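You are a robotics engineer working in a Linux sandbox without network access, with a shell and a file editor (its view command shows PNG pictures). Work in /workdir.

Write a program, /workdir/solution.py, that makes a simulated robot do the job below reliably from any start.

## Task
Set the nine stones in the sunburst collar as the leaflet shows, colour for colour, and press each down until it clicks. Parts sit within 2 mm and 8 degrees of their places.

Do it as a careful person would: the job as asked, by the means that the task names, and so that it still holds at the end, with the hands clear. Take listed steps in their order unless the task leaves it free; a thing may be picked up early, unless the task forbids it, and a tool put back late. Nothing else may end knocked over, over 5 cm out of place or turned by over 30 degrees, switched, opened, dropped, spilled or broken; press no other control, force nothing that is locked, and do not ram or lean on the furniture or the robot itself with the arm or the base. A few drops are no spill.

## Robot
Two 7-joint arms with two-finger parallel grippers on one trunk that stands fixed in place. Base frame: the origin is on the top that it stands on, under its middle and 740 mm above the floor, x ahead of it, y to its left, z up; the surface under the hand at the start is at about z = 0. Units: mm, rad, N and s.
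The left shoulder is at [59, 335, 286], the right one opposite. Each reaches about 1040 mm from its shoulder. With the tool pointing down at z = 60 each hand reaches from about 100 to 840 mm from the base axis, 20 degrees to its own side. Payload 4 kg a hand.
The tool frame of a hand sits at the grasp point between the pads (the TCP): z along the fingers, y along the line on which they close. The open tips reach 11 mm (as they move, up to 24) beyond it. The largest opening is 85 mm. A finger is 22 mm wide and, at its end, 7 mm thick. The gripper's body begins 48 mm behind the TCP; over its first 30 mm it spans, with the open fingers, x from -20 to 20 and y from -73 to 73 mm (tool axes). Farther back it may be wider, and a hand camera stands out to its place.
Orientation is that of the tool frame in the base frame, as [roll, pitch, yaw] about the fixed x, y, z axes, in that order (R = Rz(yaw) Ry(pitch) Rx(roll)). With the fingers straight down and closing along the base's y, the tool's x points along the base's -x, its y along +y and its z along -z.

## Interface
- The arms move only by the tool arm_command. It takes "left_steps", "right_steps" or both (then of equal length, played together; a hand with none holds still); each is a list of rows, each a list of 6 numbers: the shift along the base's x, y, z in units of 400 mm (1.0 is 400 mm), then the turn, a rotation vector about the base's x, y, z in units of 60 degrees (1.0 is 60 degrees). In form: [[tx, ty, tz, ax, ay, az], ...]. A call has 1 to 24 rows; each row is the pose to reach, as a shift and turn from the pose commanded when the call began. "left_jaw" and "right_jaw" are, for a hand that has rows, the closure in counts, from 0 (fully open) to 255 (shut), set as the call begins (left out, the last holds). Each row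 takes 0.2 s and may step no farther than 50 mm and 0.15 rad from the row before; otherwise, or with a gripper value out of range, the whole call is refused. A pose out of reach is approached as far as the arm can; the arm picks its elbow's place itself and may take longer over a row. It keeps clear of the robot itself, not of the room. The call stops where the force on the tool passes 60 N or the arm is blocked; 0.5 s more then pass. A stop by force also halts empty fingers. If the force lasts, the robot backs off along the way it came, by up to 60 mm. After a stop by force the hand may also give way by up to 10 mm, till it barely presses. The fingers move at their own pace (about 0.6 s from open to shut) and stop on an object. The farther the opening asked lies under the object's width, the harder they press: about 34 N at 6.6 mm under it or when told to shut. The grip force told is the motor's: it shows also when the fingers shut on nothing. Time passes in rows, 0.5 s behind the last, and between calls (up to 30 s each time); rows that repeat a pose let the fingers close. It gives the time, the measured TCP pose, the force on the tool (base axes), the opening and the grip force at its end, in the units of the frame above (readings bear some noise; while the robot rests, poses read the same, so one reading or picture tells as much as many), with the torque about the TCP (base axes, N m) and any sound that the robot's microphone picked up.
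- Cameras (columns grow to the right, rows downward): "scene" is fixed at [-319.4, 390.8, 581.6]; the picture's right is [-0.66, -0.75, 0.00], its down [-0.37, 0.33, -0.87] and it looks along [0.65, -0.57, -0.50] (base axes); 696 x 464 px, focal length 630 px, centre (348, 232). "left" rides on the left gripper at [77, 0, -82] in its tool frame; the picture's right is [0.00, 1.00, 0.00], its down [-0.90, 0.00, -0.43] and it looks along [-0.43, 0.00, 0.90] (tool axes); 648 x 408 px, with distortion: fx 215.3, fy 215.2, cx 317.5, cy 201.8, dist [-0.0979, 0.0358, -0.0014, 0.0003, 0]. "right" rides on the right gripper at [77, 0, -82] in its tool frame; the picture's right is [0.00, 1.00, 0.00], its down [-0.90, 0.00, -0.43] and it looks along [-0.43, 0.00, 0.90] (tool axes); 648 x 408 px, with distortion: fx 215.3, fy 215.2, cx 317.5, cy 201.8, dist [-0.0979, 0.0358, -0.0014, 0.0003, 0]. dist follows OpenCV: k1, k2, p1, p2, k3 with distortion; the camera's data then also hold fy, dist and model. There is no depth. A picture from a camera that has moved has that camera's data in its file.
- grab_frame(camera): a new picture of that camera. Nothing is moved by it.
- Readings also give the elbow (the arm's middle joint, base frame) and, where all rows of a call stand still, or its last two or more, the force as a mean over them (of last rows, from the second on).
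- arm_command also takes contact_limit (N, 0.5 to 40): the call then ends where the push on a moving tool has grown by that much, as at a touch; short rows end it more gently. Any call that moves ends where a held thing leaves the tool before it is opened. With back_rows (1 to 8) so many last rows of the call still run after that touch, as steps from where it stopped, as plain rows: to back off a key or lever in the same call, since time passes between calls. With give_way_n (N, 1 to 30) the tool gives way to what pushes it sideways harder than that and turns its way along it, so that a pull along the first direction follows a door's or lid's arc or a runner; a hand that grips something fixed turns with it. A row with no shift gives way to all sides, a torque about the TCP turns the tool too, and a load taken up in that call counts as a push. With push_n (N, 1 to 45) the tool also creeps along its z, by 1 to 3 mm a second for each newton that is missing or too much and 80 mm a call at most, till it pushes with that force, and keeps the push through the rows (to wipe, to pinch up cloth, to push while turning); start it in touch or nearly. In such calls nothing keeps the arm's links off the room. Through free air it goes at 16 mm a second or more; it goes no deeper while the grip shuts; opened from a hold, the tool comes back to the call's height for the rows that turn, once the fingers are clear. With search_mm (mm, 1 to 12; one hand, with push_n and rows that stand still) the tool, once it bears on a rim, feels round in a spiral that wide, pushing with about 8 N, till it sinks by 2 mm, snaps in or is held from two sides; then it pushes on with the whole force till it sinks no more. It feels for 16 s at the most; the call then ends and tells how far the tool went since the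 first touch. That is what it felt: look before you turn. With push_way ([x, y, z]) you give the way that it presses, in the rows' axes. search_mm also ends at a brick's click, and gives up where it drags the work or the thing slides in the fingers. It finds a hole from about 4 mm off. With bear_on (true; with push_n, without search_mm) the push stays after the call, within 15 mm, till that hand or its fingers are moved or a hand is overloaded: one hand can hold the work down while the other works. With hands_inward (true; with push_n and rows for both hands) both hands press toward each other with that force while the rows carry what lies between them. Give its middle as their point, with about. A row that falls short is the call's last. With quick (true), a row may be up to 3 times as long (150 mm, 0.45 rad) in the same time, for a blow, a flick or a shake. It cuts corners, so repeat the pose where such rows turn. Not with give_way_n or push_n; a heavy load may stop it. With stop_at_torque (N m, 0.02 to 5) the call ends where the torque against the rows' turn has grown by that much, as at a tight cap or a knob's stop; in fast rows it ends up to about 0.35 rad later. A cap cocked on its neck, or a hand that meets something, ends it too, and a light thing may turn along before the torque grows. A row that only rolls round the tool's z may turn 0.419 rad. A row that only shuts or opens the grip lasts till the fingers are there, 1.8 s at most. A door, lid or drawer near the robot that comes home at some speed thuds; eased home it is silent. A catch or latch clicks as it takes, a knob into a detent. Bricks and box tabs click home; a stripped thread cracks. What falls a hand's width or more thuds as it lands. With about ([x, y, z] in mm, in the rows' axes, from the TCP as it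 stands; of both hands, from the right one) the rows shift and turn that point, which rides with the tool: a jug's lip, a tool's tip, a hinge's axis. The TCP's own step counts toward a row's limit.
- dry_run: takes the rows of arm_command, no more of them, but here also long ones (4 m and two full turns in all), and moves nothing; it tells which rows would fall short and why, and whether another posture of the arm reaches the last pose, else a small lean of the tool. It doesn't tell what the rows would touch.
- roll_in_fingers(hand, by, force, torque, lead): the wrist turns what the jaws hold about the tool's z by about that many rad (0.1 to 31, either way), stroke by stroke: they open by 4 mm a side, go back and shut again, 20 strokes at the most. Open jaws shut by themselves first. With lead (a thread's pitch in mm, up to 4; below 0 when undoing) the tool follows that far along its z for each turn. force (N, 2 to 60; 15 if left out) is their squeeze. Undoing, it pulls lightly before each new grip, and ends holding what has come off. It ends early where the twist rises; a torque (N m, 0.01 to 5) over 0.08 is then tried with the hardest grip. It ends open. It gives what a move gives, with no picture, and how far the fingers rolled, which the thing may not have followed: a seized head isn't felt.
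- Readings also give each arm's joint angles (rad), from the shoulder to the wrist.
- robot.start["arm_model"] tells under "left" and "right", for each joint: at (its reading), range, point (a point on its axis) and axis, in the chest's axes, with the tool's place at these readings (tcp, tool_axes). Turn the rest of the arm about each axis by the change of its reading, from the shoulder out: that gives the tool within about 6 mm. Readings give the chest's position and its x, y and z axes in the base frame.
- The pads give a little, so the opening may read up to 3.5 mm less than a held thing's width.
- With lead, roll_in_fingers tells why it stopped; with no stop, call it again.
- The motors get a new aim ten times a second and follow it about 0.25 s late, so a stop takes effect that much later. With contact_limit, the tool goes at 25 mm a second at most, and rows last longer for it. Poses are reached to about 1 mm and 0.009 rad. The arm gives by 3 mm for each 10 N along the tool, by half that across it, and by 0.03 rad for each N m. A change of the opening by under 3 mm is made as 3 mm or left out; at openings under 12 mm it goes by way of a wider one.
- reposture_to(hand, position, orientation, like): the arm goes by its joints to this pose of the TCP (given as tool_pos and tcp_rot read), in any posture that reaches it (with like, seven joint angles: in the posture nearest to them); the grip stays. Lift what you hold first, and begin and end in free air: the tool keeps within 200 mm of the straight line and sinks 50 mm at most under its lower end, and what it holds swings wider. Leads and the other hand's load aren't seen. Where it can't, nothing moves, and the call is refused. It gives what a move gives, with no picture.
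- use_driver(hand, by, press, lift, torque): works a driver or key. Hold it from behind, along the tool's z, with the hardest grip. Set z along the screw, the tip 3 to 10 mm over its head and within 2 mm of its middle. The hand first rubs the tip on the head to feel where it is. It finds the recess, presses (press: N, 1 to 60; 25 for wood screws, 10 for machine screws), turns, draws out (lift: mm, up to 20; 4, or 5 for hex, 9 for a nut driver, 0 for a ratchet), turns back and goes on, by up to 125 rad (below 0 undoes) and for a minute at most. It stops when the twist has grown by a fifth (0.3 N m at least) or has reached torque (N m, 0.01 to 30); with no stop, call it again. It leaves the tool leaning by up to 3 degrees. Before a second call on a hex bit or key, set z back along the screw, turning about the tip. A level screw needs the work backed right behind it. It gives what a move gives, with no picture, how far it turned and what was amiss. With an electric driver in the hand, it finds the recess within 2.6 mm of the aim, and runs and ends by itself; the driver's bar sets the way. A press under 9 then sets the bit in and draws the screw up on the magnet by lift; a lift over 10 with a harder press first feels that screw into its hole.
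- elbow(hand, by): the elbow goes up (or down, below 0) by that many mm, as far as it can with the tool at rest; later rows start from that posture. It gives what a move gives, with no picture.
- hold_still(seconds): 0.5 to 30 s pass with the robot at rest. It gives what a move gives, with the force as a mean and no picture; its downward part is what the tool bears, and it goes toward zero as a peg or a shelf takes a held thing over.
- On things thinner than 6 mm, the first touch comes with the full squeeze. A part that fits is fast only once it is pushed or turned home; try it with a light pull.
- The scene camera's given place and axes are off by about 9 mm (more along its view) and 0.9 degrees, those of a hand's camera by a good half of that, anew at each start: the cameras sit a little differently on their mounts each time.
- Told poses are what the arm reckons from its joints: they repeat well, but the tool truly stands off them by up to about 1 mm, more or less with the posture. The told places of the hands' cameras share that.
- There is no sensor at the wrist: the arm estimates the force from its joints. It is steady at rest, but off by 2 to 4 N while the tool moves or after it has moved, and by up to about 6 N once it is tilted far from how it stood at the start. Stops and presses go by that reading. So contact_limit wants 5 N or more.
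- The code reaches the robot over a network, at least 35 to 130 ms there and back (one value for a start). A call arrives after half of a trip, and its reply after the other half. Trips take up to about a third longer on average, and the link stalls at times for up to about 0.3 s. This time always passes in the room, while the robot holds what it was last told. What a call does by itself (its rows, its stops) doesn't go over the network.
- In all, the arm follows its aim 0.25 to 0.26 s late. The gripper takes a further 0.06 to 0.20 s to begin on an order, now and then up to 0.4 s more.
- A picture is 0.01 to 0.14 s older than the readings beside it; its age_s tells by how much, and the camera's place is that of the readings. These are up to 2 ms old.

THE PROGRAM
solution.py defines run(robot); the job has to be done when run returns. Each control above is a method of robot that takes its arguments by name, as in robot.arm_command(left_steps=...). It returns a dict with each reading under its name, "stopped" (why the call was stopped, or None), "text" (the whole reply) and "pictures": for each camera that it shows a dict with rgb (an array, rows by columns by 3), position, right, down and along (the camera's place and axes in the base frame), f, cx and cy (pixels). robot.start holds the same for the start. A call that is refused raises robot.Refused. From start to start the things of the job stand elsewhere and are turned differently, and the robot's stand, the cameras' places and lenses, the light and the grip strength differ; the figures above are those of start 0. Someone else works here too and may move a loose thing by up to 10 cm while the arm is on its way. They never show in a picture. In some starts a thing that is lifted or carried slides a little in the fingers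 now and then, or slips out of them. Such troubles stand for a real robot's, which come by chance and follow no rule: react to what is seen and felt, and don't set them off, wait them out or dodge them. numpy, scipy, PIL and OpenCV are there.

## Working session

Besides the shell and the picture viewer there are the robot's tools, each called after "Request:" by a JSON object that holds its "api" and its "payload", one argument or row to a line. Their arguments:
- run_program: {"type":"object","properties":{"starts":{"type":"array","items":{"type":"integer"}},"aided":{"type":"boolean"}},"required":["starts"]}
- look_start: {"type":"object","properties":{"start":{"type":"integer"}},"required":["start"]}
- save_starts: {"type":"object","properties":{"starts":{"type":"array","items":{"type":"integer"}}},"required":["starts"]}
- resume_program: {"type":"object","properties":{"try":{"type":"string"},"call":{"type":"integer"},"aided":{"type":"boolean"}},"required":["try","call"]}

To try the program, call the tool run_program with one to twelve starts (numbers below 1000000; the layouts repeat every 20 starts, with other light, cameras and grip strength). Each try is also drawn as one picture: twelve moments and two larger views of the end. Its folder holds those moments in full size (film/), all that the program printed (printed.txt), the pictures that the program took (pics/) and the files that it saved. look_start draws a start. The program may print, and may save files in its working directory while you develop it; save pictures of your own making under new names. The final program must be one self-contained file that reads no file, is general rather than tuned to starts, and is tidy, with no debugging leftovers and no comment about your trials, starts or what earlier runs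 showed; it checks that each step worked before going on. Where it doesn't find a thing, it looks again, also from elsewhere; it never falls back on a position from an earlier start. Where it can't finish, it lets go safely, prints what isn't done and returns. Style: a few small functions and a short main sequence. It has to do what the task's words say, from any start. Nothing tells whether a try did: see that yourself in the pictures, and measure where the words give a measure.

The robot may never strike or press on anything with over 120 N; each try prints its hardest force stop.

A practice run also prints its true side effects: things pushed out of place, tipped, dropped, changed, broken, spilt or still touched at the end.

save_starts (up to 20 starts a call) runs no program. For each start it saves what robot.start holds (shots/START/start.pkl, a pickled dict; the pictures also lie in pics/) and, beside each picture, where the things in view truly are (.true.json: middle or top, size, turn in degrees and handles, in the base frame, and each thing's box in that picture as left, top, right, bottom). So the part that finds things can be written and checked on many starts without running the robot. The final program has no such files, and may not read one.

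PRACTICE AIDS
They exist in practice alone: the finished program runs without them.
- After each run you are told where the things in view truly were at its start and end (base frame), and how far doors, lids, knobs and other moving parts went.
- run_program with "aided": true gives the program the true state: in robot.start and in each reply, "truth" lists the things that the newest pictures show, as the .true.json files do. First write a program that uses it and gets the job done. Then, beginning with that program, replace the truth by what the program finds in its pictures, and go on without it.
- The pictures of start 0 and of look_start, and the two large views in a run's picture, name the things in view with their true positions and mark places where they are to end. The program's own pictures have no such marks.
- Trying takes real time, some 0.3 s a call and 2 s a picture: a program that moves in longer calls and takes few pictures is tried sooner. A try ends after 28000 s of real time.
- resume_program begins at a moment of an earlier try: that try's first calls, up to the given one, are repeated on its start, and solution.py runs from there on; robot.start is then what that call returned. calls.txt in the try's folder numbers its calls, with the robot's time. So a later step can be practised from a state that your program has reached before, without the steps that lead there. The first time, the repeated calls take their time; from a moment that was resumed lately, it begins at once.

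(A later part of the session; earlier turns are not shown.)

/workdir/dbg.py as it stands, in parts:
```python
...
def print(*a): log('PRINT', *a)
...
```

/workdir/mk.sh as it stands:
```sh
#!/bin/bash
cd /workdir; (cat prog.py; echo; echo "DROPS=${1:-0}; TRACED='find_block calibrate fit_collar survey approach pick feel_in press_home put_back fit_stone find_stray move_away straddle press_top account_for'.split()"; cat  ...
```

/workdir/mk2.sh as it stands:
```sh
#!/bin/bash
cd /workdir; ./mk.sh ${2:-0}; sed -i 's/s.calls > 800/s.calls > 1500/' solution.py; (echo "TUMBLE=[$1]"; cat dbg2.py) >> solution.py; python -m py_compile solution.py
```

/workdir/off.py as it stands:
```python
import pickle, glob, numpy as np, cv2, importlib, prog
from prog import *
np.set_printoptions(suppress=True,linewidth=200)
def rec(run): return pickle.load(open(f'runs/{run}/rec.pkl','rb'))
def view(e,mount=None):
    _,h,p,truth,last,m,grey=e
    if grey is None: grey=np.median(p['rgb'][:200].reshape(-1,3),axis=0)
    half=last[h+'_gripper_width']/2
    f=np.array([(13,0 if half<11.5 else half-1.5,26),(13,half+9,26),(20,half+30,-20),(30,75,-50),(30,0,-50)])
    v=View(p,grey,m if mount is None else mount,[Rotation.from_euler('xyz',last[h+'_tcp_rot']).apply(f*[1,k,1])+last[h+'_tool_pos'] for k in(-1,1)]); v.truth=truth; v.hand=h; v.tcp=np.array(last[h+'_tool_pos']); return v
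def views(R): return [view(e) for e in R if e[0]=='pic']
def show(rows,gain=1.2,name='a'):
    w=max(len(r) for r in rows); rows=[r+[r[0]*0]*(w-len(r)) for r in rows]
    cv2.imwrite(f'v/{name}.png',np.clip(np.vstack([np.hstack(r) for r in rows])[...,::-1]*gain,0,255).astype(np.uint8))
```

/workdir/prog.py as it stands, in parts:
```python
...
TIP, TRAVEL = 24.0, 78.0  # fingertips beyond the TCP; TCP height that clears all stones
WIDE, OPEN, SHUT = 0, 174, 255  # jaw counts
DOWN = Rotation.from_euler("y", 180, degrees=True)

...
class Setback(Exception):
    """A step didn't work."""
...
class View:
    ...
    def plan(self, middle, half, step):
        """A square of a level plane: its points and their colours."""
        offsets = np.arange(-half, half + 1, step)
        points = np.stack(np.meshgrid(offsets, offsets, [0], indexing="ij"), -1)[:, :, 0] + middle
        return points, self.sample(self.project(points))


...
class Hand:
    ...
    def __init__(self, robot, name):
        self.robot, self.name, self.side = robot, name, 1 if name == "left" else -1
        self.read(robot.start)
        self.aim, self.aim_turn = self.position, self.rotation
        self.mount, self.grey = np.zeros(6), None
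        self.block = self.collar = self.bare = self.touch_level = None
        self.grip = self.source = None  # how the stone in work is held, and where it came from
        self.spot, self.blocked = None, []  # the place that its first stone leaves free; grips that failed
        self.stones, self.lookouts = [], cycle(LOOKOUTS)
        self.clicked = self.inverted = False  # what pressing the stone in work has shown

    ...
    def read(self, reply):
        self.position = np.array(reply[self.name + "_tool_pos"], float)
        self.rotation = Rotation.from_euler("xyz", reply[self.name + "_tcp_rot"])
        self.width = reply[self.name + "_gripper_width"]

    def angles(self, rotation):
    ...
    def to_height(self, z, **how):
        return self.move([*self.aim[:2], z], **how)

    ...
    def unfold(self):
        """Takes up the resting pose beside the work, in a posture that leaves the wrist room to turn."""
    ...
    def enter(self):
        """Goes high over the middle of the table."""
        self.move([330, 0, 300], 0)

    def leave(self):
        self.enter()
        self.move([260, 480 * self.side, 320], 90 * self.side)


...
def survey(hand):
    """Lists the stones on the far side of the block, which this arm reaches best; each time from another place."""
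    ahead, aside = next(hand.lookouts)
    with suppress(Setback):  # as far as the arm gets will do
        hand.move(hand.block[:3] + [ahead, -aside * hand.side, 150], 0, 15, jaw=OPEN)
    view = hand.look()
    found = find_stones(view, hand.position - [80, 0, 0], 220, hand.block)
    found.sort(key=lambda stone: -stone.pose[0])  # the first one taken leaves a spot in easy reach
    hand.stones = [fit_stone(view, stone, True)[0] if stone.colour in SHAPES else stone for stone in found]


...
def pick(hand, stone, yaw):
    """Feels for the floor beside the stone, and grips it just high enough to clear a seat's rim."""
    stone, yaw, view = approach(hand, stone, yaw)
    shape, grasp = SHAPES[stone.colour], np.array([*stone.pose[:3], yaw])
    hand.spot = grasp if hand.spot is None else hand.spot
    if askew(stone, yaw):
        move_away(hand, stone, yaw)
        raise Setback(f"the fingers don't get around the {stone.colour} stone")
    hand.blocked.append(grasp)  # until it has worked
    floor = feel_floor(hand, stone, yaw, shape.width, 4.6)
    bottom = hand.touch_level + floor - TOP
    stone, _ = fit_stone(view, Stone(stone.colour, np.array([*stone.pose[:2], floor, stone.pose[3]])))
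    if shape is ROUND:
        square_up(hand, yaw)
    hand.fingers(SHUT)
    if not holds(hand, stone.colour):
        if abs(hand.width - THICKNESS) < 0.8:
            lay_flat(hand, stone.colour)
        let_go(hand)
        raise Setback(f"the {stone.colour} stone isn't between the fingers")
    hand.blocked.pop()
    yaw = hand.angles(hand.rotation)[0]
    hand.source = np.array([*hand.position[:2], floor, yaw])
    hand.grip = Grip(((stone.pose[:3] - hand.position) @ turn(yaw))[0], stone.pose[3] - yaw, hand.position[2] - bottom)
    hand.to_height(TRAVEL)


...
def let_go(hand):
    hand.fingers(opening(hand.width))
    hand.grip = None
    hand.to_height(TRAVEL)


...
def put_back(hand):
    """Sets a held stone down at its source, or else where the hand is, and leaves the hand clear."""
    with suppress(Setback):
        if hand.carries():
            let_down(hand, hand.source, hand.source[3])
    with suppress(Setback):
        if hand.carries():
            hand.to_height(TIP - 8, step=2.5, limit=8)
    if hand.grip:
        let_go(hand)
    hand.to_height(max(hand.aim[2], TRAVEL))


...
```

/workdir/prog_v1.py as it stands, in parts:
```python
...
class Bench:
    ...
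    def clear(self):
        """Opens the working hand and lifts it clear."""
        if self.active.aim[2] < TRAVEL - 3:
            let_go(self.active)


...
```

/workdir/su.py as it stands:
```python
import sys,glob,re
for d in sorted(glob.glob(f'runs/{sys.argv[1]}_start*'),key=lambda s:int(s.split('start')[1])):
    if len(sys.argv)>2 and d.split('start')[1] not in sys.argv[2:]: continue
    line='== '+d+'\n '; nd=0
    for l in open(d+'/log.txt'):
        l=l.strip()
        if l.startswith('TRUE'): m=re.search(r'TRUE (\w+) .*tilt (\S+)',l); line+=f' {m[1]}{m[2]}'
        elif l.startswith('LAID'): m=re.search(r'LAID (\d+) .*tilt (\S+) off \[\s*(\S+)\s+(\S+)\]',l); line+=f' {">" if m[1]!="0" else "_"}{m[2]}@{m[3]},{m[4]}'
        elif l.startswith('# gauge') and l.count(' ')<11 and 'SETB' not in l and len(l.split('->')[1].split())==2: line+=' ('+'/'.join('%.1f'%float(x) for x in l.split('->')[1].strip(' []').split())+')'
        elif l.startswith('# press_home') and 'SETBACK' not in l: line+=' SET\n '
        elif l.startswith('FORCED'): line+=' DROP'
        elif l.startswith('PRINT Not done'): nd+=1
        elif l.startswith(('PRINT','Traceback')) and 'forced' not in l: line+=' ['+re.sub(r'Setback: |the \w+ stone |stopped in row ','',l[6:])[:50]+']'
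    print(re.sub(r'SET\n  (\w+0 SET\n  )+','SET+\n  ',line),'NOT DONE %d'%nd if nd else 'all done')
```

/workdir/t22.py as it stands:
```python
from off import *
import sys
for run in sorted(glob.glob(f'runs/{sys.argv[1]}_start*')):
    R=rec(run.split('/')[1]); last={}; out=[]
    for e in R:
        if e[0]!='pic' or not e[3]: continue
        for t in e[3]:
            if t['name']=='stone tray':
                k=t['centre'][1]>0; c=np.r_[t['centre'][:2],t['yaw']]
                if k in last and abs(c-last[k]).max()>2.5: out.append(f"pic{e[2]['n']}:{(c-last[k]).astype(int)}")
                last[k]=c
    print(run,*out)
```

```bash
cd /workdir && L=runs/033_start426/log.txt; grep -n "FORCED" $L; tail -75 $L | cut -c1-220 | head -32
```

```text
113:FORCED DROP
158:FORCED DROP
194 l t 251.6 [430.8, -199.2, 179.8] yaw 0.1 w 26.9 0.0 F [0.9, 0.4, 0.3]  174
195 pic 38
# fit_stone (view38 (teal [313.18 -163.01 4.00 0.000]) True) -> ((teal [314.55 -162.30 4.00 32.83]) 44.24)
# fit_stone (view38 (purple [313.08 -213.19 4.00 0.000]) True) -> ((purple [314.38 -212.56 4.00 25.77]) 43.68)
# fit_stone (view38 (teal [263.30 -163.97 4.00 0.000]) True) -> ((teal [264.25 -164.41 4.00 -19.43]) 47.07)
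# survey (left) -> ((spare [365.76 -163.70 4.00 0.000]) (teal [314.55 -162.30 4.00 32.83]) (purple [314.38 -212.56 4.00 25.77]) (teal [264.25 -164.41 4.00 -19.43]))
196 l t 253.6 [331.6, -254.1, 180.5] yaw -0.0 w 26.9 0.0 F [1.8, 1.7, -0.5]  174
197 pic 39
# fit_stone (view39 (black [340.14 -111.66 4.00 0.000]) True) -> ((black [341.84 -108.48 4.00 17.94]) 24.48)
# fit_stone (view39 (teal [313.27 -162.45 4.00 0.000]) True) -> ((teal [314.91 -161.48 4.00 26.85]) 40.85)
# fit_stone (view39 (purple [313.27 -212.54 4.00 0.000]) True) -> ((purple [314.79 -212.12 4.00 21.46]) 39.93)
# fit_stone (view39 (teal [263.56 -163.19 4.00 0.000]) True) -> ((teal [264.92 -163.36 4.00 -11.62]) 37.93)
# survey (left) -> ((black [341.84 -108.48 4.00 17.94]) (teal [314.91 -161.48 4.00 26.85]) (purple [314.79 -212.12 4.00 21.46]) (teal [264.92 -163.36 4.00 -11.62]))
199 l t 257.0 [341.7, -108.4, 78.8] yaw -72.3 w 26.9 0.1 F [-0.4, -0.6, -0.7]  174
200 pic 40
# approach SETBACK the hand doesn't get lined up with the black stone
# pick SETBACK the hand doesn't get lined up with the black stone
PRINT Setback: the hand doesn't get lined up with the black stone
201 l t 257.9 [341.7, -108.4, 77.7] yaw -72.1 w 26.9 0.0 F [-0.3, -0.4, -0.6]  
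# put_back (left) -> None
202 l t 260.7 [351.9, -94.8, 179.9] yaw 0.2 w 26.9 0.1 F [1.0, 1.5, -1.0]  174
203 pic 41
# fit_stone (view41 (black [343.00 -106.86 4.00 0.000]) True) -> ((black [342.14 -105.76 4.00 41.57]) 27.20)
# fit_stone (view41 (teal [314.26 -162.49 4.00 0.000]) True) -> ((teal [315.50 -162.09 4.00 26.78]) 46.49)
# fit_stone (view41 (purple [314.08 -212.52 4.00 0.000]) True) -> ((purple [315.18 -212.44 4.00 20.41]) 43.65)
# fit_stone (view41 (teal [266.33 -162.69 4.00 0.000]) True) -> ((teal [264.25 -164.88 4.00 -26.52]) 21.05)
# survey (left) -> ((spare [366.36 -163.08 4.00 0.000]) (black [342.14 -105.76 4.00 41.57]) (teal [315.50 -162.09 4.00 26.78]) (purple [315.18 -212.44 4.00 20.41]) (teal [264.25 -164.88 4.00 -26.52]))
205 l t 263.3 [342.5, -105.3, 77.9] yaw 41.5 w 26.9 0.1 F [0.8, 0.6, 0.6]  174
206 pic 42
# approach SETBACK the hand doesn't get lined up with the black stone
# pick SETBACK the hand doesn't get lined up with the black stone
PRINT Setback: the hand doesn't get lined up with the black stone
```

```bash
cd /workdir && for d in runs/*_start*; do f=$d/log.txt; [ -f $f ] || f=$d/printed.txt; grep -q "FORCED" $f 2>/dev/null && continue; n=$(grep -c "^Setback.*slipped\|^PRINT.*slipped" $f 2>/dev/null); echo "${d#runs/} $n"; done | awk '{t++; if($2>0){s++; printf "%s:%s ",$1,$2}} END{print "\n",s,"of",t}'; python - <<'E'
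from off import *
rows=[]
for run,ns in (('033_start426',(39,40,42)),('033_start422',None)):
    V=views(rec(run)); R=rec(run)
    if ns is None:
        tgt=np.array([366,-149,10]); V=[v for v in V if v.hand=='left'][-8:-4]
    else: tgt=np.array([344,-108,10]); V=[v for v in V if v.picture['n'] in ns+(41,)]
    rows.append([cv2.resize(v.plan(tgt,50,0.5)[1][::-1,::-1],(300,300)) for v in V])
show(rows,1.3)
E
```

```text
017_start63:1 
 1 of 122
```

View /workdir/v/a.png

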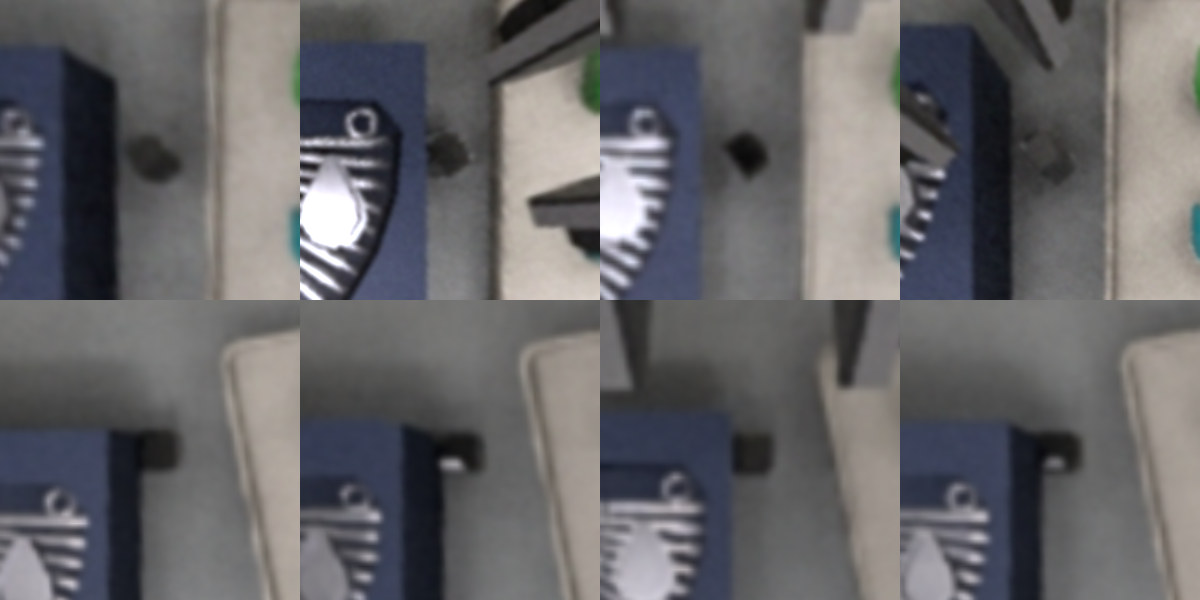

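```bash
cd /workdir && python - <<'E'
s=open('prog.py').read()
a='''        self.width = reply[self.name + "_gripper_width"]
'''
assert a in s
s=s.replace(a,a+'''        self.flipped = reply[self.name + "_joint angles"][5] < 0  # the wrist, which then has less room
''')
a='''    if hand.grip:
        let_go(hand)
    hand.to_height(max(hand.aim[2], TRAVEL))
'''
assert a in s
s=s.replace(a,a+'''    if hand.flipped:
        hand.leave()
        hand.unfold()
        hand.enter()
''')
s=s.replace('''"""Sets a held stone down at its source, or else where the hand is, and leaves the hand clear."""''','''"""Sets a held stone down at its source, or else where the hand is, and readies the hand for a new try."""''')
open('prog.py','w').write(s)
E
awk 'length>120' prog.py; python - <<'E'
from off import *
import glob
for d in sorted(glob.glob('runs/0[23]*_start*')):
    try: R=rec(d.split('/')[1])
    except Exception: continue
    out=[]
    for h in ('left','right'):
        j=[e[3][h+'_joint angles'][5] for e in R if e[0]=='move' and e[1]==h]
        if j and min(j)<0.15: out.append(f'{h} min {min(j):.2f} n {sum(x<0 for x in j)} last {j[-1]:.2f}')
    if out: print(d,out)
E
./mk2.sh 0,2,4,7
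```

```text
runs/027_start405 ['right min -0.25 n 5 last 1.33']
runs/027_start408 ['right min 0.12 n 0 last 1.34']
runs/028_start400 ['left min -0.25 n 25 last 1.32', 'right min -0.04 n 6 last 1.34']
runs/028_start403 ['left min 0.06 n 0 last 1.32', 'right min -0.09 n 5 last 1.34']
runs/028_start405 ['left min 0.09 n 0 last 1.34', 'right min -0.38 n 10 last 1.34']
runs/028_start408 ['left min -0.32 n 25 last 1.32', 'right min -0.10 n 10 last 1.34']
runs/029_start410 ['right min 0.11 n 0 last 1.36']
runs/029_start411 ['left min -0.01 n 8 last 1.39', 'right min 0.00 n 0 last 1.34']
runs/029_start414 ['left min -0.27 n 35 last 1.57', 'right min -0.03 n 10 last 1.33']
runs/029_start417 ['right min -0.12 n 25 last 1.37']
runs/030_start401 ['left min -1.57 n 258 last -1.34', 'right min -0.76 n 22 last 1.73']
runs/030_start403 ['left min -2.02 n 54 last -1.57', 'right min -0.39 n 28 last 1.34']
runs/030_start409 ['left min -0.84 n 5 last 1.33', 'right min -0.76 n 30 last 1.78']
runs/030_start410 ['left min -0.37 n 14 last 1.37', 'right min -0.59 n 10 last 1.34']
runs/030_start417 ['left min -0.38 n 23 last 1.40', 'right min -0.87 n 22 last 1.67']
runs/033_start421 ['left min -1.10 n 4 last 1.71']
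runs/033_start423 ['right min -0.08 n 12 last 1.49']
runs/033_start425 ['left min 0.13 n 0 last 1.34', 'right min -0.70 n 8 last 1.57']
runs/033_start429 ['left min -1.93 n 201 last -1.33']
runs/033_start430 ['left min -0.01 n 4 last 1.50']
```

```bash
cd /workdir && python - <<'E'
s=open('prog.py').read()
a='''        hand.leave()
        hand.unfold()
'''
assert a in s
s=s.replace(a,'''        with suppress(Setback):
            hand.leave()
        hand.unfold()
''')
open('prog.py','w').write(s)
E
./mk2.sh 0,2,4,5,7
```

```text
(no output)
```

Request:
{"api": "run_program", "payload": {
  "starts": [401,403,409,429],
  "aided": true
}}

```text
start 401: the program ran to its end; ended at 1143 s after 792 calls; force stops 0; side effects: none; picture: runs/034_start401/film.png
truly, at the start (base frame, mm): round stone middle [271.0, 194.0, 10.0], turned -127.0 degrees; square stone middle [235.0, -169.0, 10.0], turned -129.0 degrees; square stone middle [173.0, 211.0, 10.0], turned -70.0 degrees; square stone middle [137.0, -149.0, 10.0], turned -93.0 degrees; drop stone middle [148.0, -101.0, 10.0], turned -118.0 degrees; drop stone middle [232.0, 251.0, 10.0], turned -104.0 degrees; drop stone middle [197.0, -108.0, 10.0], turned -73.0 degrees; drop stone middle [187.0, -158.0, 10.0], turned -78.0 degrees; drop stone middle [183.0, 261.0, 10.0], turned -79.0 degrees; collar leaflet middle [521.0, 37.0, 133.0], turned -94.0 degrees; sunburst collar middle [261.0, 45.0, 27.0], turned -90.0 degrees; spare stone middle [248.0, -119.0, 10.0], turned -82.0 degrees; spare stone middle [222.0, 202.0, 10.0], turned -115.0 degrees; stone tray middle [191.0, -134.0, 5.0], turned -102.0 degrees; stone tray middle [226.0, 227.0, 5.0], turned -100.0 degrees; spare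 bead middle [315.0, -281.0, 11.0], turned -90.0 degrees
truly, at the end (base frame, mm): round stone middle [294.0, 45.0, 33.0], turned 150.0 degrees; square stone middle [276.0, 16.0, 33.0], turned -90.0 degrees; square stone middle [260.0, 45.0, 33.0], turned -90.0 degrees; square stone middle [276.0, 73.0, 33.0], turned -90.0 degrees; drop stone middle [332.0, -39.0, 6.0], turned 159.0 degrees; drop stone middle [245.0, 82.0, 33.0], turned -89.0 degrees; drop stone middle [276.0, 105.0, 33.0], turned -91.0 degrees; drop stone middle [245.0, 8.0, 33.0], turned -90.0 degrees; drop stone middle [233.0, 45.0, 33.0], turned -91.0 degrees; charm bar middle [260.0, -442.0, 94.0], turned -90.0 degrees; sunburst collar middle [260.0, 45.0, 27.0], turned -90.0 degrees; collar leaflet middle [521.0, 37.0, 133.0], turned -94.0 degrees; barrel bead middle [265.0, -551.0, 10.0], turned -90.0 degrees; spare stone middle [250.0, -113.0, 10.0], turned -80.0 degrees; bead tray middle [265.0, -575.0, 5.0], turned -90.0 degrees; charm leaflet middle [509.0, -440.0, 133.0], turned -90.0 degrees

start 403: the program ran to its end; ended at 1165 s after 775 calls; force stops 0; side effects: none; picture: runs/034_start403/film.png
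truly, at the start (base frame, mm): round stone middle [360.0, 166.0, 10.0], turned -108.0 degrees; square stone middle [405.0, -231.0, 10.0], turned -116.0 degrees; square stone middle [262.0, 149.0, 10.0], turned -50.0 degrees; square stone middle [305.0, -233.0, 10.0], turned -80.0 degrees; drop stone middle [305.0, -183.0, 10.0], turned -105.0 degrees; drop stone middle [304.0, 206.0, 10.0], turned -84.0 degrees; drop stone middle [355.0, -180.0, 10.0], turned -61.0 degrees; drop stone middle [356.0, -230.0, 10.0], turned -65.0 degrees; drop stone middle [254.0, 199.0, 10.0], turned -60.0 degrees; collar leaflet middle [590.0, 90.0, 133.0], turned -99.0 degrees; spare stone middle [311.0, 157.0, 10.0], turned -95.0 degrees; stone tray middle [307.0, 182.0, 5.0], turned -80.0 degrees; spare stone middle [407.0, -180.0, 10.0], turned -69.0 degrees; stone tray middle [355.0, -207.0, 5.0], turned -89.0 degrees; sunburst collar middle [311.0, -5.0, 27.0], turned -90.0 degrees; spare bead middle [365.0, -331.0, 11.0], turned -90.0 degrees
truly, at the end (base frame, mm): round stone middle [345.0, -6.0, 33.0], turned 0.0 degrees; square stone middle [326.0, 23.0, 33.0], turned -90.0 degrees; square stone middle [311.0, -6.0, 33.0], turned -89.0 degrees; square stone middle [326.0, -34.0, 33.0], turned -178.0 degrees; drop stone middle [326.0, -66.0, 33.0], turned -90.0 degrees; drop stone middle [295.0, 31.0, 33.0], turned -89.0 degrees; drop stone middle [326.0, 54.0, 33.0], turned -89.0 degrees; drop stone middle [296.0, -43.0, 33.0], turned -90.0 degrees; drop stone middle [284.0, -6.0, 33.0], turned -91.0 degrees; charm bar middle [310.0, -492.0, 94.0], turned -90.0 degrees; sunburst collar middle [311.0, -6.0, 27.0], turned -90.0 degrees; barrel bead middle [265.0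, -379.0, 10.0], turned -90.0 degrees; spare bead middle [315.0, -379.0, 10.0], turned -90.0 degrees; spare stone middle [310.0, 164.0, 10.0], turned -95.0 degrees; barrel bead middle [315.0, -601.0, 10.0], turned -90.0 degrees; drum bead middle [265.0, -331.0, 12.0], turned -90.0 degrees

start 409: the program ran to its end; ended at 699 s after 481 calls; force stops 0; side effects: none; picture: runs/034_start409/film.png
truly, at the start (base frame, mm): round stone middle [295.0, 123.0, 10.0], turned -142.0 degrees; square stone middle [249.0, -249.0, 10.0], turned -120.0 degrees; square stone middle [204.0, 165.0, 10.0], turned -85.0 degrees; square stone middle [149.0, -244.0, 10.0], turned -84.0 degrees; drop stone middle [153.0, -195.0, 10.0], turned -109.0 degrees; drop stone middle [271.0, 189.0, 10.0], turned -118.0 degrees; drop stone middle [202.0, -195.0, 10.0], turned -64.0 degrees; drop stone middle [200.0, -245.0, 10.0], turned -69.0 degrees; drop stone middle [226.0, 211.0, 10.0], turned -94.0 degrees; collar leaflet middle [511.0, -75.0, 133.0], turned -94.0 degrees; sunburst collar middle [261.0, -55.0, 27.0], turned -90.0 degrees; spare stone middle [255.0, -198.0, 10.0], turned -73.0 degrees; spare stone middle [249.0, 144.0, 10.0], turned -130.0 degrees; stone tray middle [260.0, 167.0, 5.0], turned -115.0 degrees; stone tray middle [200.0, -221.0, 5.0], turned -93.0 degrees; spare bead middle [315.0, -381.0, 11.0], turned -90.0 degrees
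truly, at the end (base frame, mm): round stone middle [295.0, -55.0, 33.0], turned 120.0 degrees; square stone middle [276.0, -84.0, 33.0], turned 180.0 degrees; square stone middle [261.0, -55.0, 33.0], turned -91.0 degrees; square stone middle [277.0, -27.0, 33.0], turned 0.0 degrees; drop stone middle [153.0, -198.0, 10.0], turned -109.0 degrees; drop stone middle [246.0, -18.0, 33.0], turned -91.0 degrees; drop stone middle [202.0, -197.0, 10.0], turned -64.0 degrees; drop stone middle [137.0, -244.0, 10.0], turned -164.0 degrees; drop stone middle [226.0, 211.0, 10.0], turned -94.0 degrees; charm bar middle [260.0, -542.0, 94.0], turned -90.0 degrees; collar leaflet middle [511.0, -75.0, 133.0], turned -94.0 degrees; sunburst collar middle [261.0, -55.0, 27.0], turned -91.0 degrees; spare bead middle [265.0, -429.0, 10.0], turned -90.0 degrees; barrel bead middle [215.0, -429.0, 10.0], turned -90.0 degrees; ring bead middle [315.0, -429.0, 8.0], turned -90.0 degrees; bead tray middle [265.0, -405.0, 5.0], turned -90.0 degrees

start 429: the program ran to its end; ended at 1121 s after 810 calls; force stops 0; side effects: none; picture: runs/034_start429/film.png
truly, at the start (base frame, mm): round stone middle [295.0, 123.0, 10.0], turned -142.0 degrees; square stone middle [249.0, -249.0, 10.0], turned -120.0 degrees; square stone middle [204.0, 165.0, 10.0], turned -85.0 degrees; square stone middle [149.0, -244.0, 10.0], turned -84.0 degrees; drop stone middle [153.0, -195.0, 10.0], turned -109.0 degrees; drop stone middle [271.0, 189.0, 10.0], turned -119.0 degrees; drop stone middle [202.0, -195.0, 10.0], turned -64.0 degrees; drop stone middle [200.0, -245.0, 10.0], turned -69.0 degrees; drop stone middle [226.0, 211.0, 10.0], turned -94.0 degrees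; collar leaflet middle [511.0, -75.0, 133.0], turned -94.0 degrees; sunburst collar middle [261.0, -55.0, 27.0], turned -90.0 degrees; spare stone middle [254.0, -198.0, 10.0], turned -73.0 degrees; stone tray middle [260.0, 167.0, 5.0], turned -115.0 degrees; spare stone middle [249.0, 144.0, 10.0], turned -130.0 degrees; stone tray middle [200.0, -221.0, 5.0], turned -93.0 degrees; spare bead middle [315.0, -381.0, 11.0], turned -90.0 degrees
truly, at the end (base frame, mm): round stone middle [295.0, -56.0, 33.0], turned -150.0 degrees; square stone middle [276.0, -27.0, 33.0], turned -91.0 degrees; square stone middle [261.0, -55.0, 33.0], turned -91.0 degrees; square stone middle [276.0, -84.0, 33.0], turned 88.0 degrees; drop stone middle [174.0, -213.0, 10.0], turned -114.0 degrees; drop stone middle [246.0, -18.0, 33.0], turned -91.0 degrees; drop stone middle [200.0, -200.0, 10.0], turned -66.0 degrees; drop stone middle [128.0, -245.0, 10.0], turned -34.0 degrees; drop stone middle [226.0, 212.0, 10.0], turned -94.0 degrees; charm bar middle [260.0, -542.0, 94.0], turned -90.0 degrees; sunburst collar middle [261.0, -55.0, 27.0], turned -91.0 degrees; collar leaflet middle [511.0, -75.0, 133.0], turned -94.0 degrees; spare bead middle [265.0, -429.0, 10.0], turned -90.0 degrees; barrel bead middle [215.0, -429.0, 10.0], turned -90.0 degrees; ring bead middle [315.0, -429.0, 8.0], turned -90.0 degrees; bead tray middle [265.0, -405.0, 5.0], turned -90.0 degrees
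```

```bash
cd /workdir && python su.py 034; python t22.py 034; grep -c leant runs/034_*/log.txt; for s in 409 429; do L=runs/034_start$s/log.txt; grep -n "FORCED" $L | tail -1;  tail -45 $L | grep -v fit_stone | cut -c1-250 | head -14; done
```

```text
== runs/034_start401
  red0 DROP red0 SET+
  black0 DROP black0 SET
  black180 [doesn't click] _180@-1,0 (14.0/14.0) >90@5,1 (11.9/14.0) >0@4,1 (14.0/14.0) [had to be laid down again] black0 SET
  purple0 DROP purple0 SET
  purple0 DROP purple90 _90@0,-1 (16.5/12.4) >0@1,-1 (15.7/22.4) [had to be laid down again] purple0 SET+
  teal0 [the left arm fell short] teal0 SET
  [no teal stone was found] [no teal stone was found] [no teal stone was found] [no teal stone was found] [no teal stone was found] [the hand doesn't get lined up with the teal stone] [no teal stone was found] [the hand doesn't get lined up with the teal stone] [no teal stone was found] [the hand doesn't get lined up with the teal stone] NOT DONE 1
== runs/034_start403
  red0 DROP red90 _90@-2,0 (19.5/12.5) >0@7,0 (19.5/19.5) [had to be laid down again] red0 SET+
  black0 DROP black0 SET
  black90 _90@0,0 (14.0/12.5) >0@5,0 (14.0/14.0) [had to be laid down again] black0 SET
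  purple0 DROP purple0 SET
  purple90 _90@6,0 (16.8/12.5) >0@3,1 (15.6/21.4) [had to be laid down again] purple0 DROP purple90 _90@2,0 (17.2/12.5) >0@2,0 (19.9/15.6) [had to be laid down again] purple0 SET+
  teal0 DROP teal122 [doesn't click] _122@1,-1 (18.7/12.5) >0@4,-2 (15.6/21.1) [had to be laid down again] teal0 [doesn't find its seat] _0@1,1 teal0 SET
  teal0 SET
  all done
== runs/034_start409
  red0 DROP red0 SET+
  black0 DROP black0 SET
  black180 [doesn't click] _180@-2,0 (14.1/14.1) >90@3,0 (12.6/14.1) >0@3,0 (14.1/14.1) [had to be laid down again] black0 SET
  purple0 DROP purple0 SET
  [the hand doesn't get lined up with the purple ston] [the hand doesn't get lined up with the purple ston] [the hand doesn't get lined up with the purple ston] [the hand doesn't get lined up with the purple ston] [the hand doesn't get lined up with the purple ston] [the hand doesn't get lined up with the purple ston] [the hand doesn't get lined up with the purple ston] [the hand doesn't get lined up with the purple ston] [the hand doesn't get lined up with the purple ston] [the hand doesn't get lined up with the purple ston] NOT DONE 4
== runs/034_start429
  red0 DROP [the hand doesn't get lined up with the red stone] [the hand doesn't get lined up with the red stone] red180 [doesn't click] _180@-3,0 (19.6/19.6) >90@4,0 (12.0/19.6) >0@6,-2 (19.6/19.6) [had to be laid down again] red0 SET
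  [the hand doesn't get lined up with the white stone] white0 SET
  black0 DROP black0 SET+
  purple0 DROP purple0 SET
  purple90 [the left arm fell short] purple180 DROP purple180 [doesn't click] [the left arm fell short] purple151 [the left arm fell short] _180@0,-3 purple180 [doesn't click] _180@13,-6 (15.6/15.6) >180@7,-6 (15.6/15.6) >180@-3,5 (22.1/21.6) >122@3,6 (17.2/17.2) >151@8,-16 (0.0/0.0) [had to be laid down again] purple90 [the left arm fell short] _90@1,-2 [the hand doesn't get lined up with the purple ston] purple90 _90@-3,5 (17.6/12.4) >90@-2,17 (12.4/12.0) >180@-12,18 (0.0/0.0) [had to be laid down again] NOT DONE 4
runs/034_start401 pic48:[-3  1  0]
runs/034_start403 pic47:[ 0 -6  1] pic53:[-4  1 -2] pic66:[-4  3  0]
runs/034_start409
runs/034_start429
runs/034_start401/log.txt:0
runs/034_start403/log.txt:0
runs/034_start409/log.txt:0
runs/034_start429/log.txt:0
460:FORCED DROP
458 l t 678.6 [340.8, -233.8, 180.3] yaw -0.1 w 26.6 0.1 F [-0.4, -0.2, -0.1]  174
459 pic 57
# survey (left) -> ((teal [199.27 -197.28 4.00 31.01]) (teal [149.04 -197.94 4.00 -21.32]) (purple [133.49 -244.30 4.00 -79.61]))
460 dry left hand would fall short: row 12, 13 (row 12: the arm would meet the other arm; short by 14.0 mm and 0.052 rad; no clear posture reaches the last po
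461 dry left hand would fall short: row 12, 13 (row 12: the arm would meet the robot's body; short by 10.0 mm and 0.052 rad; no clear posture reaches the last
462 dry left hand would fall short: row 10, 11, 12, 13 (row 10: the arm would meet the other arm; short by 6.0 mm and 0.087 rad; no clear posture reaches the 
463 dry left hand would fall short: row 12, 13 (row 12: the arm would meet the robot's body; short by 14.0 mm and 0.052 rad; no clear posture reaches the last
464 dry left hand would fall short: row 13 (row 13: the arm would meet the robot's body; short by 30.0 mm and 0.0 rad; no clear posture reaches the last pose 
465 dry left hand would fall short: row 11, 12, 13 (row 11: the arm would meet the robot's body; short by 5.0 mm and 0.035 rad; no clear posture reaches the l
467 l t 683.4 [159.9, -242.6, 90.9] yaw 87.6 w 26.6 0.1 F [0.0, -0.4, 0.2]  174 left hand out of reach, approached as far as the arm can: row 12 (row 12: the arm would meet the other arm; short by 12.0 mm and 0.087 rad)
# approach SETBACK the hand doesn't get lined up with the purple stone
# pick SETBACK the hand doesn't get lined up with the purple stone
PRINT Setback: the hand doesn't get lined up with the purple stone
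468 l t 684.3 [160.4, -242.5, 91.1] yaw 87.4 w 26.6 0.1 F [0.3, -0.3, 0.3]  
651:FORCED DROP
# straddle (left (purple [149.99 -243.20 4.00 -86.80]) -10 30) -> 2.50
780 l t 1081.2 [150.0, -243.7, 32.2] yaw -9.9 w 36.8 0.0 F [0.3, 0.9, -0.1]  
781 l t 1082.0 [149.9, -243.6, 31.8] yaw -9.9 w 36.8 0.0 F [0.3, 0.7, -0.2]  
782 l t 1083.1 [149.9, -243.6, 31.8] yaw -9.9 w 12.4 41.5 F [0.3, 0.8, -0.3]  255
783 l t 1084.2 [149.9, -243.5, 31.7] yaw -9.9 w 33.1 0.0 F [0.1, 2.1, 1.4]  156
784 l t 1085.0 [150.2, -243.4, 32.1] yaw -7.4 w 33.1 0.1 F [0.2, 1.7, 0.7]   left hand out of reach, approached as far as the arm can: row 1 (row 1: the arm would meet the robot's body; short by 0.0 mm and 0.087 rad)
785 l t 1086.2 [150.1, -243.3, 31.9] yaw -7.4 w 12.0 41.3 F [0.1, 1.7, 0.5]  255
786 l t 1088.6 [150.3, -243.4, 31.9] yaw -7.4 w 32.9 0.1 F [1.4, 2.3, 1.1]  156
# gauge (left [-10.00 80.00] 26) -> [12.40 12.00]
787 l t 1089.4 [149.8, -243.3, 32.1] yaw -9.6 w 32.9 0.1 F [-0.2, 0.5, 0.8]  
788 l t 1090.3 [146.3, -242.9, 32.2] yaw -10.0 w 32.9 0.1 F [0.9, 1.6, 1.4]   left hand out of reach, approached as far as the arm can: row 2 (row 2: the arm would meet the robot's body; short by 2.0 mm and 0.07 rad)
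789 l t 1091.6 [146.1, -242.9, 32.2] yaw -10.0 w 12.4 41.7 F [1.3, 1.4, 1.5]  255 left hand out of reach, approached as far as the arm can: row 1 (row 1: the arm would meet the robot's body; short by 0.0 mm and 0.087 rad)
790 l t 1092.5 [145.2, -242.6, 78.0] yaw -9.9 w 12.0 41.8 F [0.9, 0.8, 1.5]  
791 l t 1093.3 [145.8, -242.9, 77.6] yaw -7.9 w 12.0 42.0 F [0.9, 0.9, 1.1]   left hand out of reach, approached as far as the arm can: row 1 (row 1: the arm would meet the other arm; short by 0.0 mm and 0.105 rad)
```

```bash
cd /workdir && for s in 429 409; do grep "^# pick\|^# lay_flat\|^FORCED\|^PRINT" runs/034_start$s/log.txt | cut -c1-150 | head -24; echo; done;  L=runs/034_start401/log.txt; n=$(grep -n "fell short" $L | head -1 | cut -d: -f1); sed -n $((n-6)),$((n+22))p $L | cut -c1-250
```

```text
# pick (right (red [294.95 123.00 4.00 1.22]) 1.22) -> ([296.00 122.80 3.50 9.89] -0.28 -1.50 4.60)
FORCED DROP
PRINT Setback: forced
# pick SETBACK the hand doesn't get lined up with the red stone
PRINT Setback: the hand doesn't get lined up with the red stone
# pick SETBACK the hand doesn't get lined up with the red stone
PRINT Setback: the hand doesn't get lined up with the red stone
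# pick (right (red [309.51 106.87 4.00 2.65]) 62.65) -> ([310.80 105.30 4.00 -17.57] -0.57 12.23 5.60)
PRINT Setback: the red stone doesn't click
# lay_flat SETBACK the red stone had to be laid down again
PRINT Setback: the red stone had to be laid down again
# pick (right (red [295.46 123.12 4.00 9.97]) 9.97) -> ([296.10 123.30 3.20 9.72] 0.37 -1.25 4.80)
# pick SETBACK the hand doesn't get lined up with the white stone
PRINT Setback: the hand doesn't get lined up with the white stone
# pick (right (white [204.49 165.20 4.00 5.54]) 5.54) -> ([204.10 165.40 3.50 3.99] -0.16 2.29 4.70)
# pick (left (black [155.84 -193.10 4.00 13.70]) 13.70) -> ([149.60 -242.90 3.80 -86.78] 0.45 90.29 4.30)
FORCED DROP
PRINT Setback: forced
# pick (left (black [250.00 -248.25 4.00 -30.82]) -30.82) -> ([250.00 -247.80 3.90 -32.01] -0.33 0.31 4.60)
# pick (left (black [149.97 -243.89 4.00 4.59]) -85.41) -> ([157.20 -201.20 3.80 -13.96] 0.65 -0.34 4.30)
# pick (left (purple [200.61 -244.40 4.00 24.81]) 24.81) -> ([202.30 -244.80 4.00 20.49] -0.41 0.59 4.00)
FORCED DROP
PRINT Setback: forced
# pick (right (purple [272.29 189.35 4.00 -24.85]) -24.85) -> ([271.40 190.20 3.60 -27.54] 0.51 0.11 4.70)

# pick (right (red [294.20 123.04 4.00 11.28]) 11.28) -> ([295.40 123.60 3.40 6.39] -0.07 1.53 5.10)
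FORCED DROP
PRINT Setback: forced
# pick (right (red [291.02 141.52 4.00 -8.79]) -8.79) -> ([291.60 142.30 3.30 9.20] 0.43 3.69 5.00)
# pick (right (white [202.99 164.92 4.00 5.22]) 5.22) -> ([203.90 164.60 3.70 4.90] 0.25 0.17 3.70)
# pick (left (black [246.80 -248.20 4.00 -27.05]) -27.05) -> ([247.80 -248.20 3.80 -30.40] 0.11 0.10 4.00)
FORCED DROP
PRINT Setback: forced
# pick (left (black [146.91 -245.23 4.00 3.58]) -86.42) -> ([147.90 -245.00 3.90 -85.81] -0.88 90.19 4.90)
# pick (left (black [242.31 -227.12 4.00 -40.75]) -40.75) -> ([246.00 -226.00 3.70 40.08] -0.35 0.24 4.40)
PRINT Setback: the black stone doesn't click
# lay_flat SETBACK the black stone had to be laid down again
PRINT Setback: the black stone had to be laid down again
# pick (left (black [247.84 -248.21 4.00 -30.26]) -30.26) -> ([248.20 -248.10 3.60 -11.61] -0.02 0.23 4.90)
# pick (left (purple [197.49 -246.06 4.00 28.99]) 28.99) -> ([135.90 -229.20 3.50 201.43] -0.16 -179.90 4.90)
FORCED DROP
PRINT Setback: forced
# pick (right (purple [270.71 188.68 4.00 -29.62]) -29.62) -> ([271.60 189.10 3.70 -28.62] 0.46 0.37 4.30)
# pick SETBACK the hand doesn't get lined up with the purple stone
PRINT Setback: the hand doesn't get lined up with the purple stone
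# pick SETBACK the hand doesn't get lined up with the purple stone
PRINT Setback: the hand doesn't get lined up with the purple stone
# pick SETBACK the hand doesn't get lined up with the purple stone
PRINT Setback: the hand doesn't get lined up with the purple stone

# straddle (left (teal [147.30 -101.40 3.70 -26.56]) 70 26) -> 2.80
531 l t 794.3 [147.5, -101.3, 31.6] yaw 70.1 w 33.2 0.0 F [0.1, 0.0, -0.6]  
532 l t 795.3 [147.5, -101.3, 31.6] yaw 70.1 w 22.4 31.7 F [0.2, 0.0, -0.7]  255
533 l t 796.3 [147.2, -102.0, 78.2] yaw 70.1 w 22.4 31.6 F [0.3, -0.8, -1.1]  
534 l t 799.5 [147.8, -101.4, 95.2] yaw 77.8 w 22.4 32.4 F [0.6, -1.5, 0.8]   left hand out of reach, approached as far as the arm can: row 8 (row 8: joint 4 at its end (1 is at the shoulder); short by 2.0 mm and 0.14 rad)
535 l t 800.6 [148.0, -100.9, 95.4] yaw 77.7 w 22.4 31.7 F [1.2, -1.0, 1.7]   left hand out of reach, approached as far as the arm can: row 1 (row 1: joint 4 at its end (1 is at the shoulder); short by 11.0 mm and 0.122 rad)
PRINT Setback: the left arm fell short
536 l t 803.5 [147.7, -101.5, 95.0] yaw 77.7 w 22.4 31.7 F [-0.6, 0.3, -0.4]  
# put_back (left) -> None
537 l t 806.0 [330.3, 0.2, 299.8] yaw -0.1 w 22.4 32.0 F [-0.4, 0.1, -1.2]  
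538 l t 810.0 [260.5, 478.9, 320.4] yaw 89.9 w 22.4 31.9 F [-1.0, -1.4, -1.2]  
539 r t 813.9 [329.9, -1.3, 299.9] yaw 0.2 w 27.3 0.1 F [1.6, -0.6, -0.9]  
541 r t 817.2 [181.1, 263.3, 78.3] yaw 14.2 w 27.3 0.1 F [-0.8, 0.4, 1.0]  174
542 pic 54
# fit_stone (view54 (teal [180.89 263.30 4.00 0.000]) True) -> ((teal [183.15 263.77 4.00 11.51]) 30.08)
543 dry right hand would fall short: row 9, 10, 11, 12, 13 (row 9: the arm would meet the robot's body; short by 0.0 mm and 0.087 rad; no clear posture reache
544 dry right hand would fall short: row 5, 6, 7, 8, 9, 10, 11, 12, 13 (row 5: the arm would meet the robot's body; short by 0.0 mm and 0.122 rad; no clear po
# approach (right (teal [181.47 263.21 4.00 14.14]) 14.14) -> ((teal [183.15 263.77 4.00 11.51]) 11.51 view54)
TRUE teal [183.0, 264.0, 10.0] tilt 0 yaw -79.0 err [ 0.2 -0.2]
546 r t 818.9 [183.3, 263.6, 77.8] yaw 11.8 w 23.2 0.1 F [-0.8, 0.6, -0.2]  186
547 r t 821.0 [183.7, 263.3, 44.0] yaw 11.8 w 23.2 0.1 F [0.3, -0.6, 1.3] 12 
548 r t 824.6 [183.3, 263.9, 28.2] yaw 11.8 w 23.2 0.0 F [1.4, -0.7, 2.3] 7  TOUCH row 15 
# straddle (right (teal [183.15 263.77 4.00 11.51]) 11.51 15.70) -> 3.20
549 r t 825.3 [183.5, 263.7, 32.9] yaw 11.8 w 23.2 0.0 F [-0.4, -0.8, 0.4]  
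# fit_stone (view54 (teal [183.15 263.77 3.20 11.51])) -> ((teal [183.75 263.85 3.20 11.58]) 30.51)
550 r t 826.3 [183.6, 263.6, 32.9] yaw 11.8 w 15.7 31.8 F [-0.4, -0.9, 0.4]  255
551 r t 827.4 [182.8, 263.2, 78.3] yaw 11.8 w 15.7 31.6 F [0.6, 0.6, -0.1]  
# pick (right (teal [181.47 263.21 4.00 14.14]) 14.14) -> ([183.60 263.60 3.20 11.84] 0.20 -0.25 4.70)
552 r t 829.1 [258.8, 45.1, 78.7] yaw 0.3 w 15.7 31.5 F [0.3, 0.5, 0.4]  
```

```bash
cd /workdir && python - <<'E'
s=open('prog.py').read()
a='''    hand.spot = grasp if hand.spot is None else hand.spot
'''
assert a in s
s=s.replace(a,'''    if hand.spot[0] < CRAMPED:
        hand.spot = grasp
''')
a='''        self.spot, self.blocked = None, []  # the place that its first stone leaves free; grips that failed
'''
assert a in s
s=s.replace(a,'''        self.spot, self.blocked = np.zeros(4), []  # a place that a stone has left free; grips that failed
''')
a='''WIDE, OPEN, SHUT = 0, 174, 255  # jaw counts
'''
s=s.replace(a,'''CRAMPED = 190  # x below which the trunk keeps a hand from tilting
'''+a)
open('prog.py','w').write(s)
E
awk 'length>120' prog.py; python -m pyflakes prog.py 2>/dev/null; cp prog.py solution.py; python -m py_compile solution.py; md5sum solution.py; wc -l solution.py
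```

```text
b23c5bbc7d7a06e4018ff03f549200c0  solution.py
803 solution.py
```

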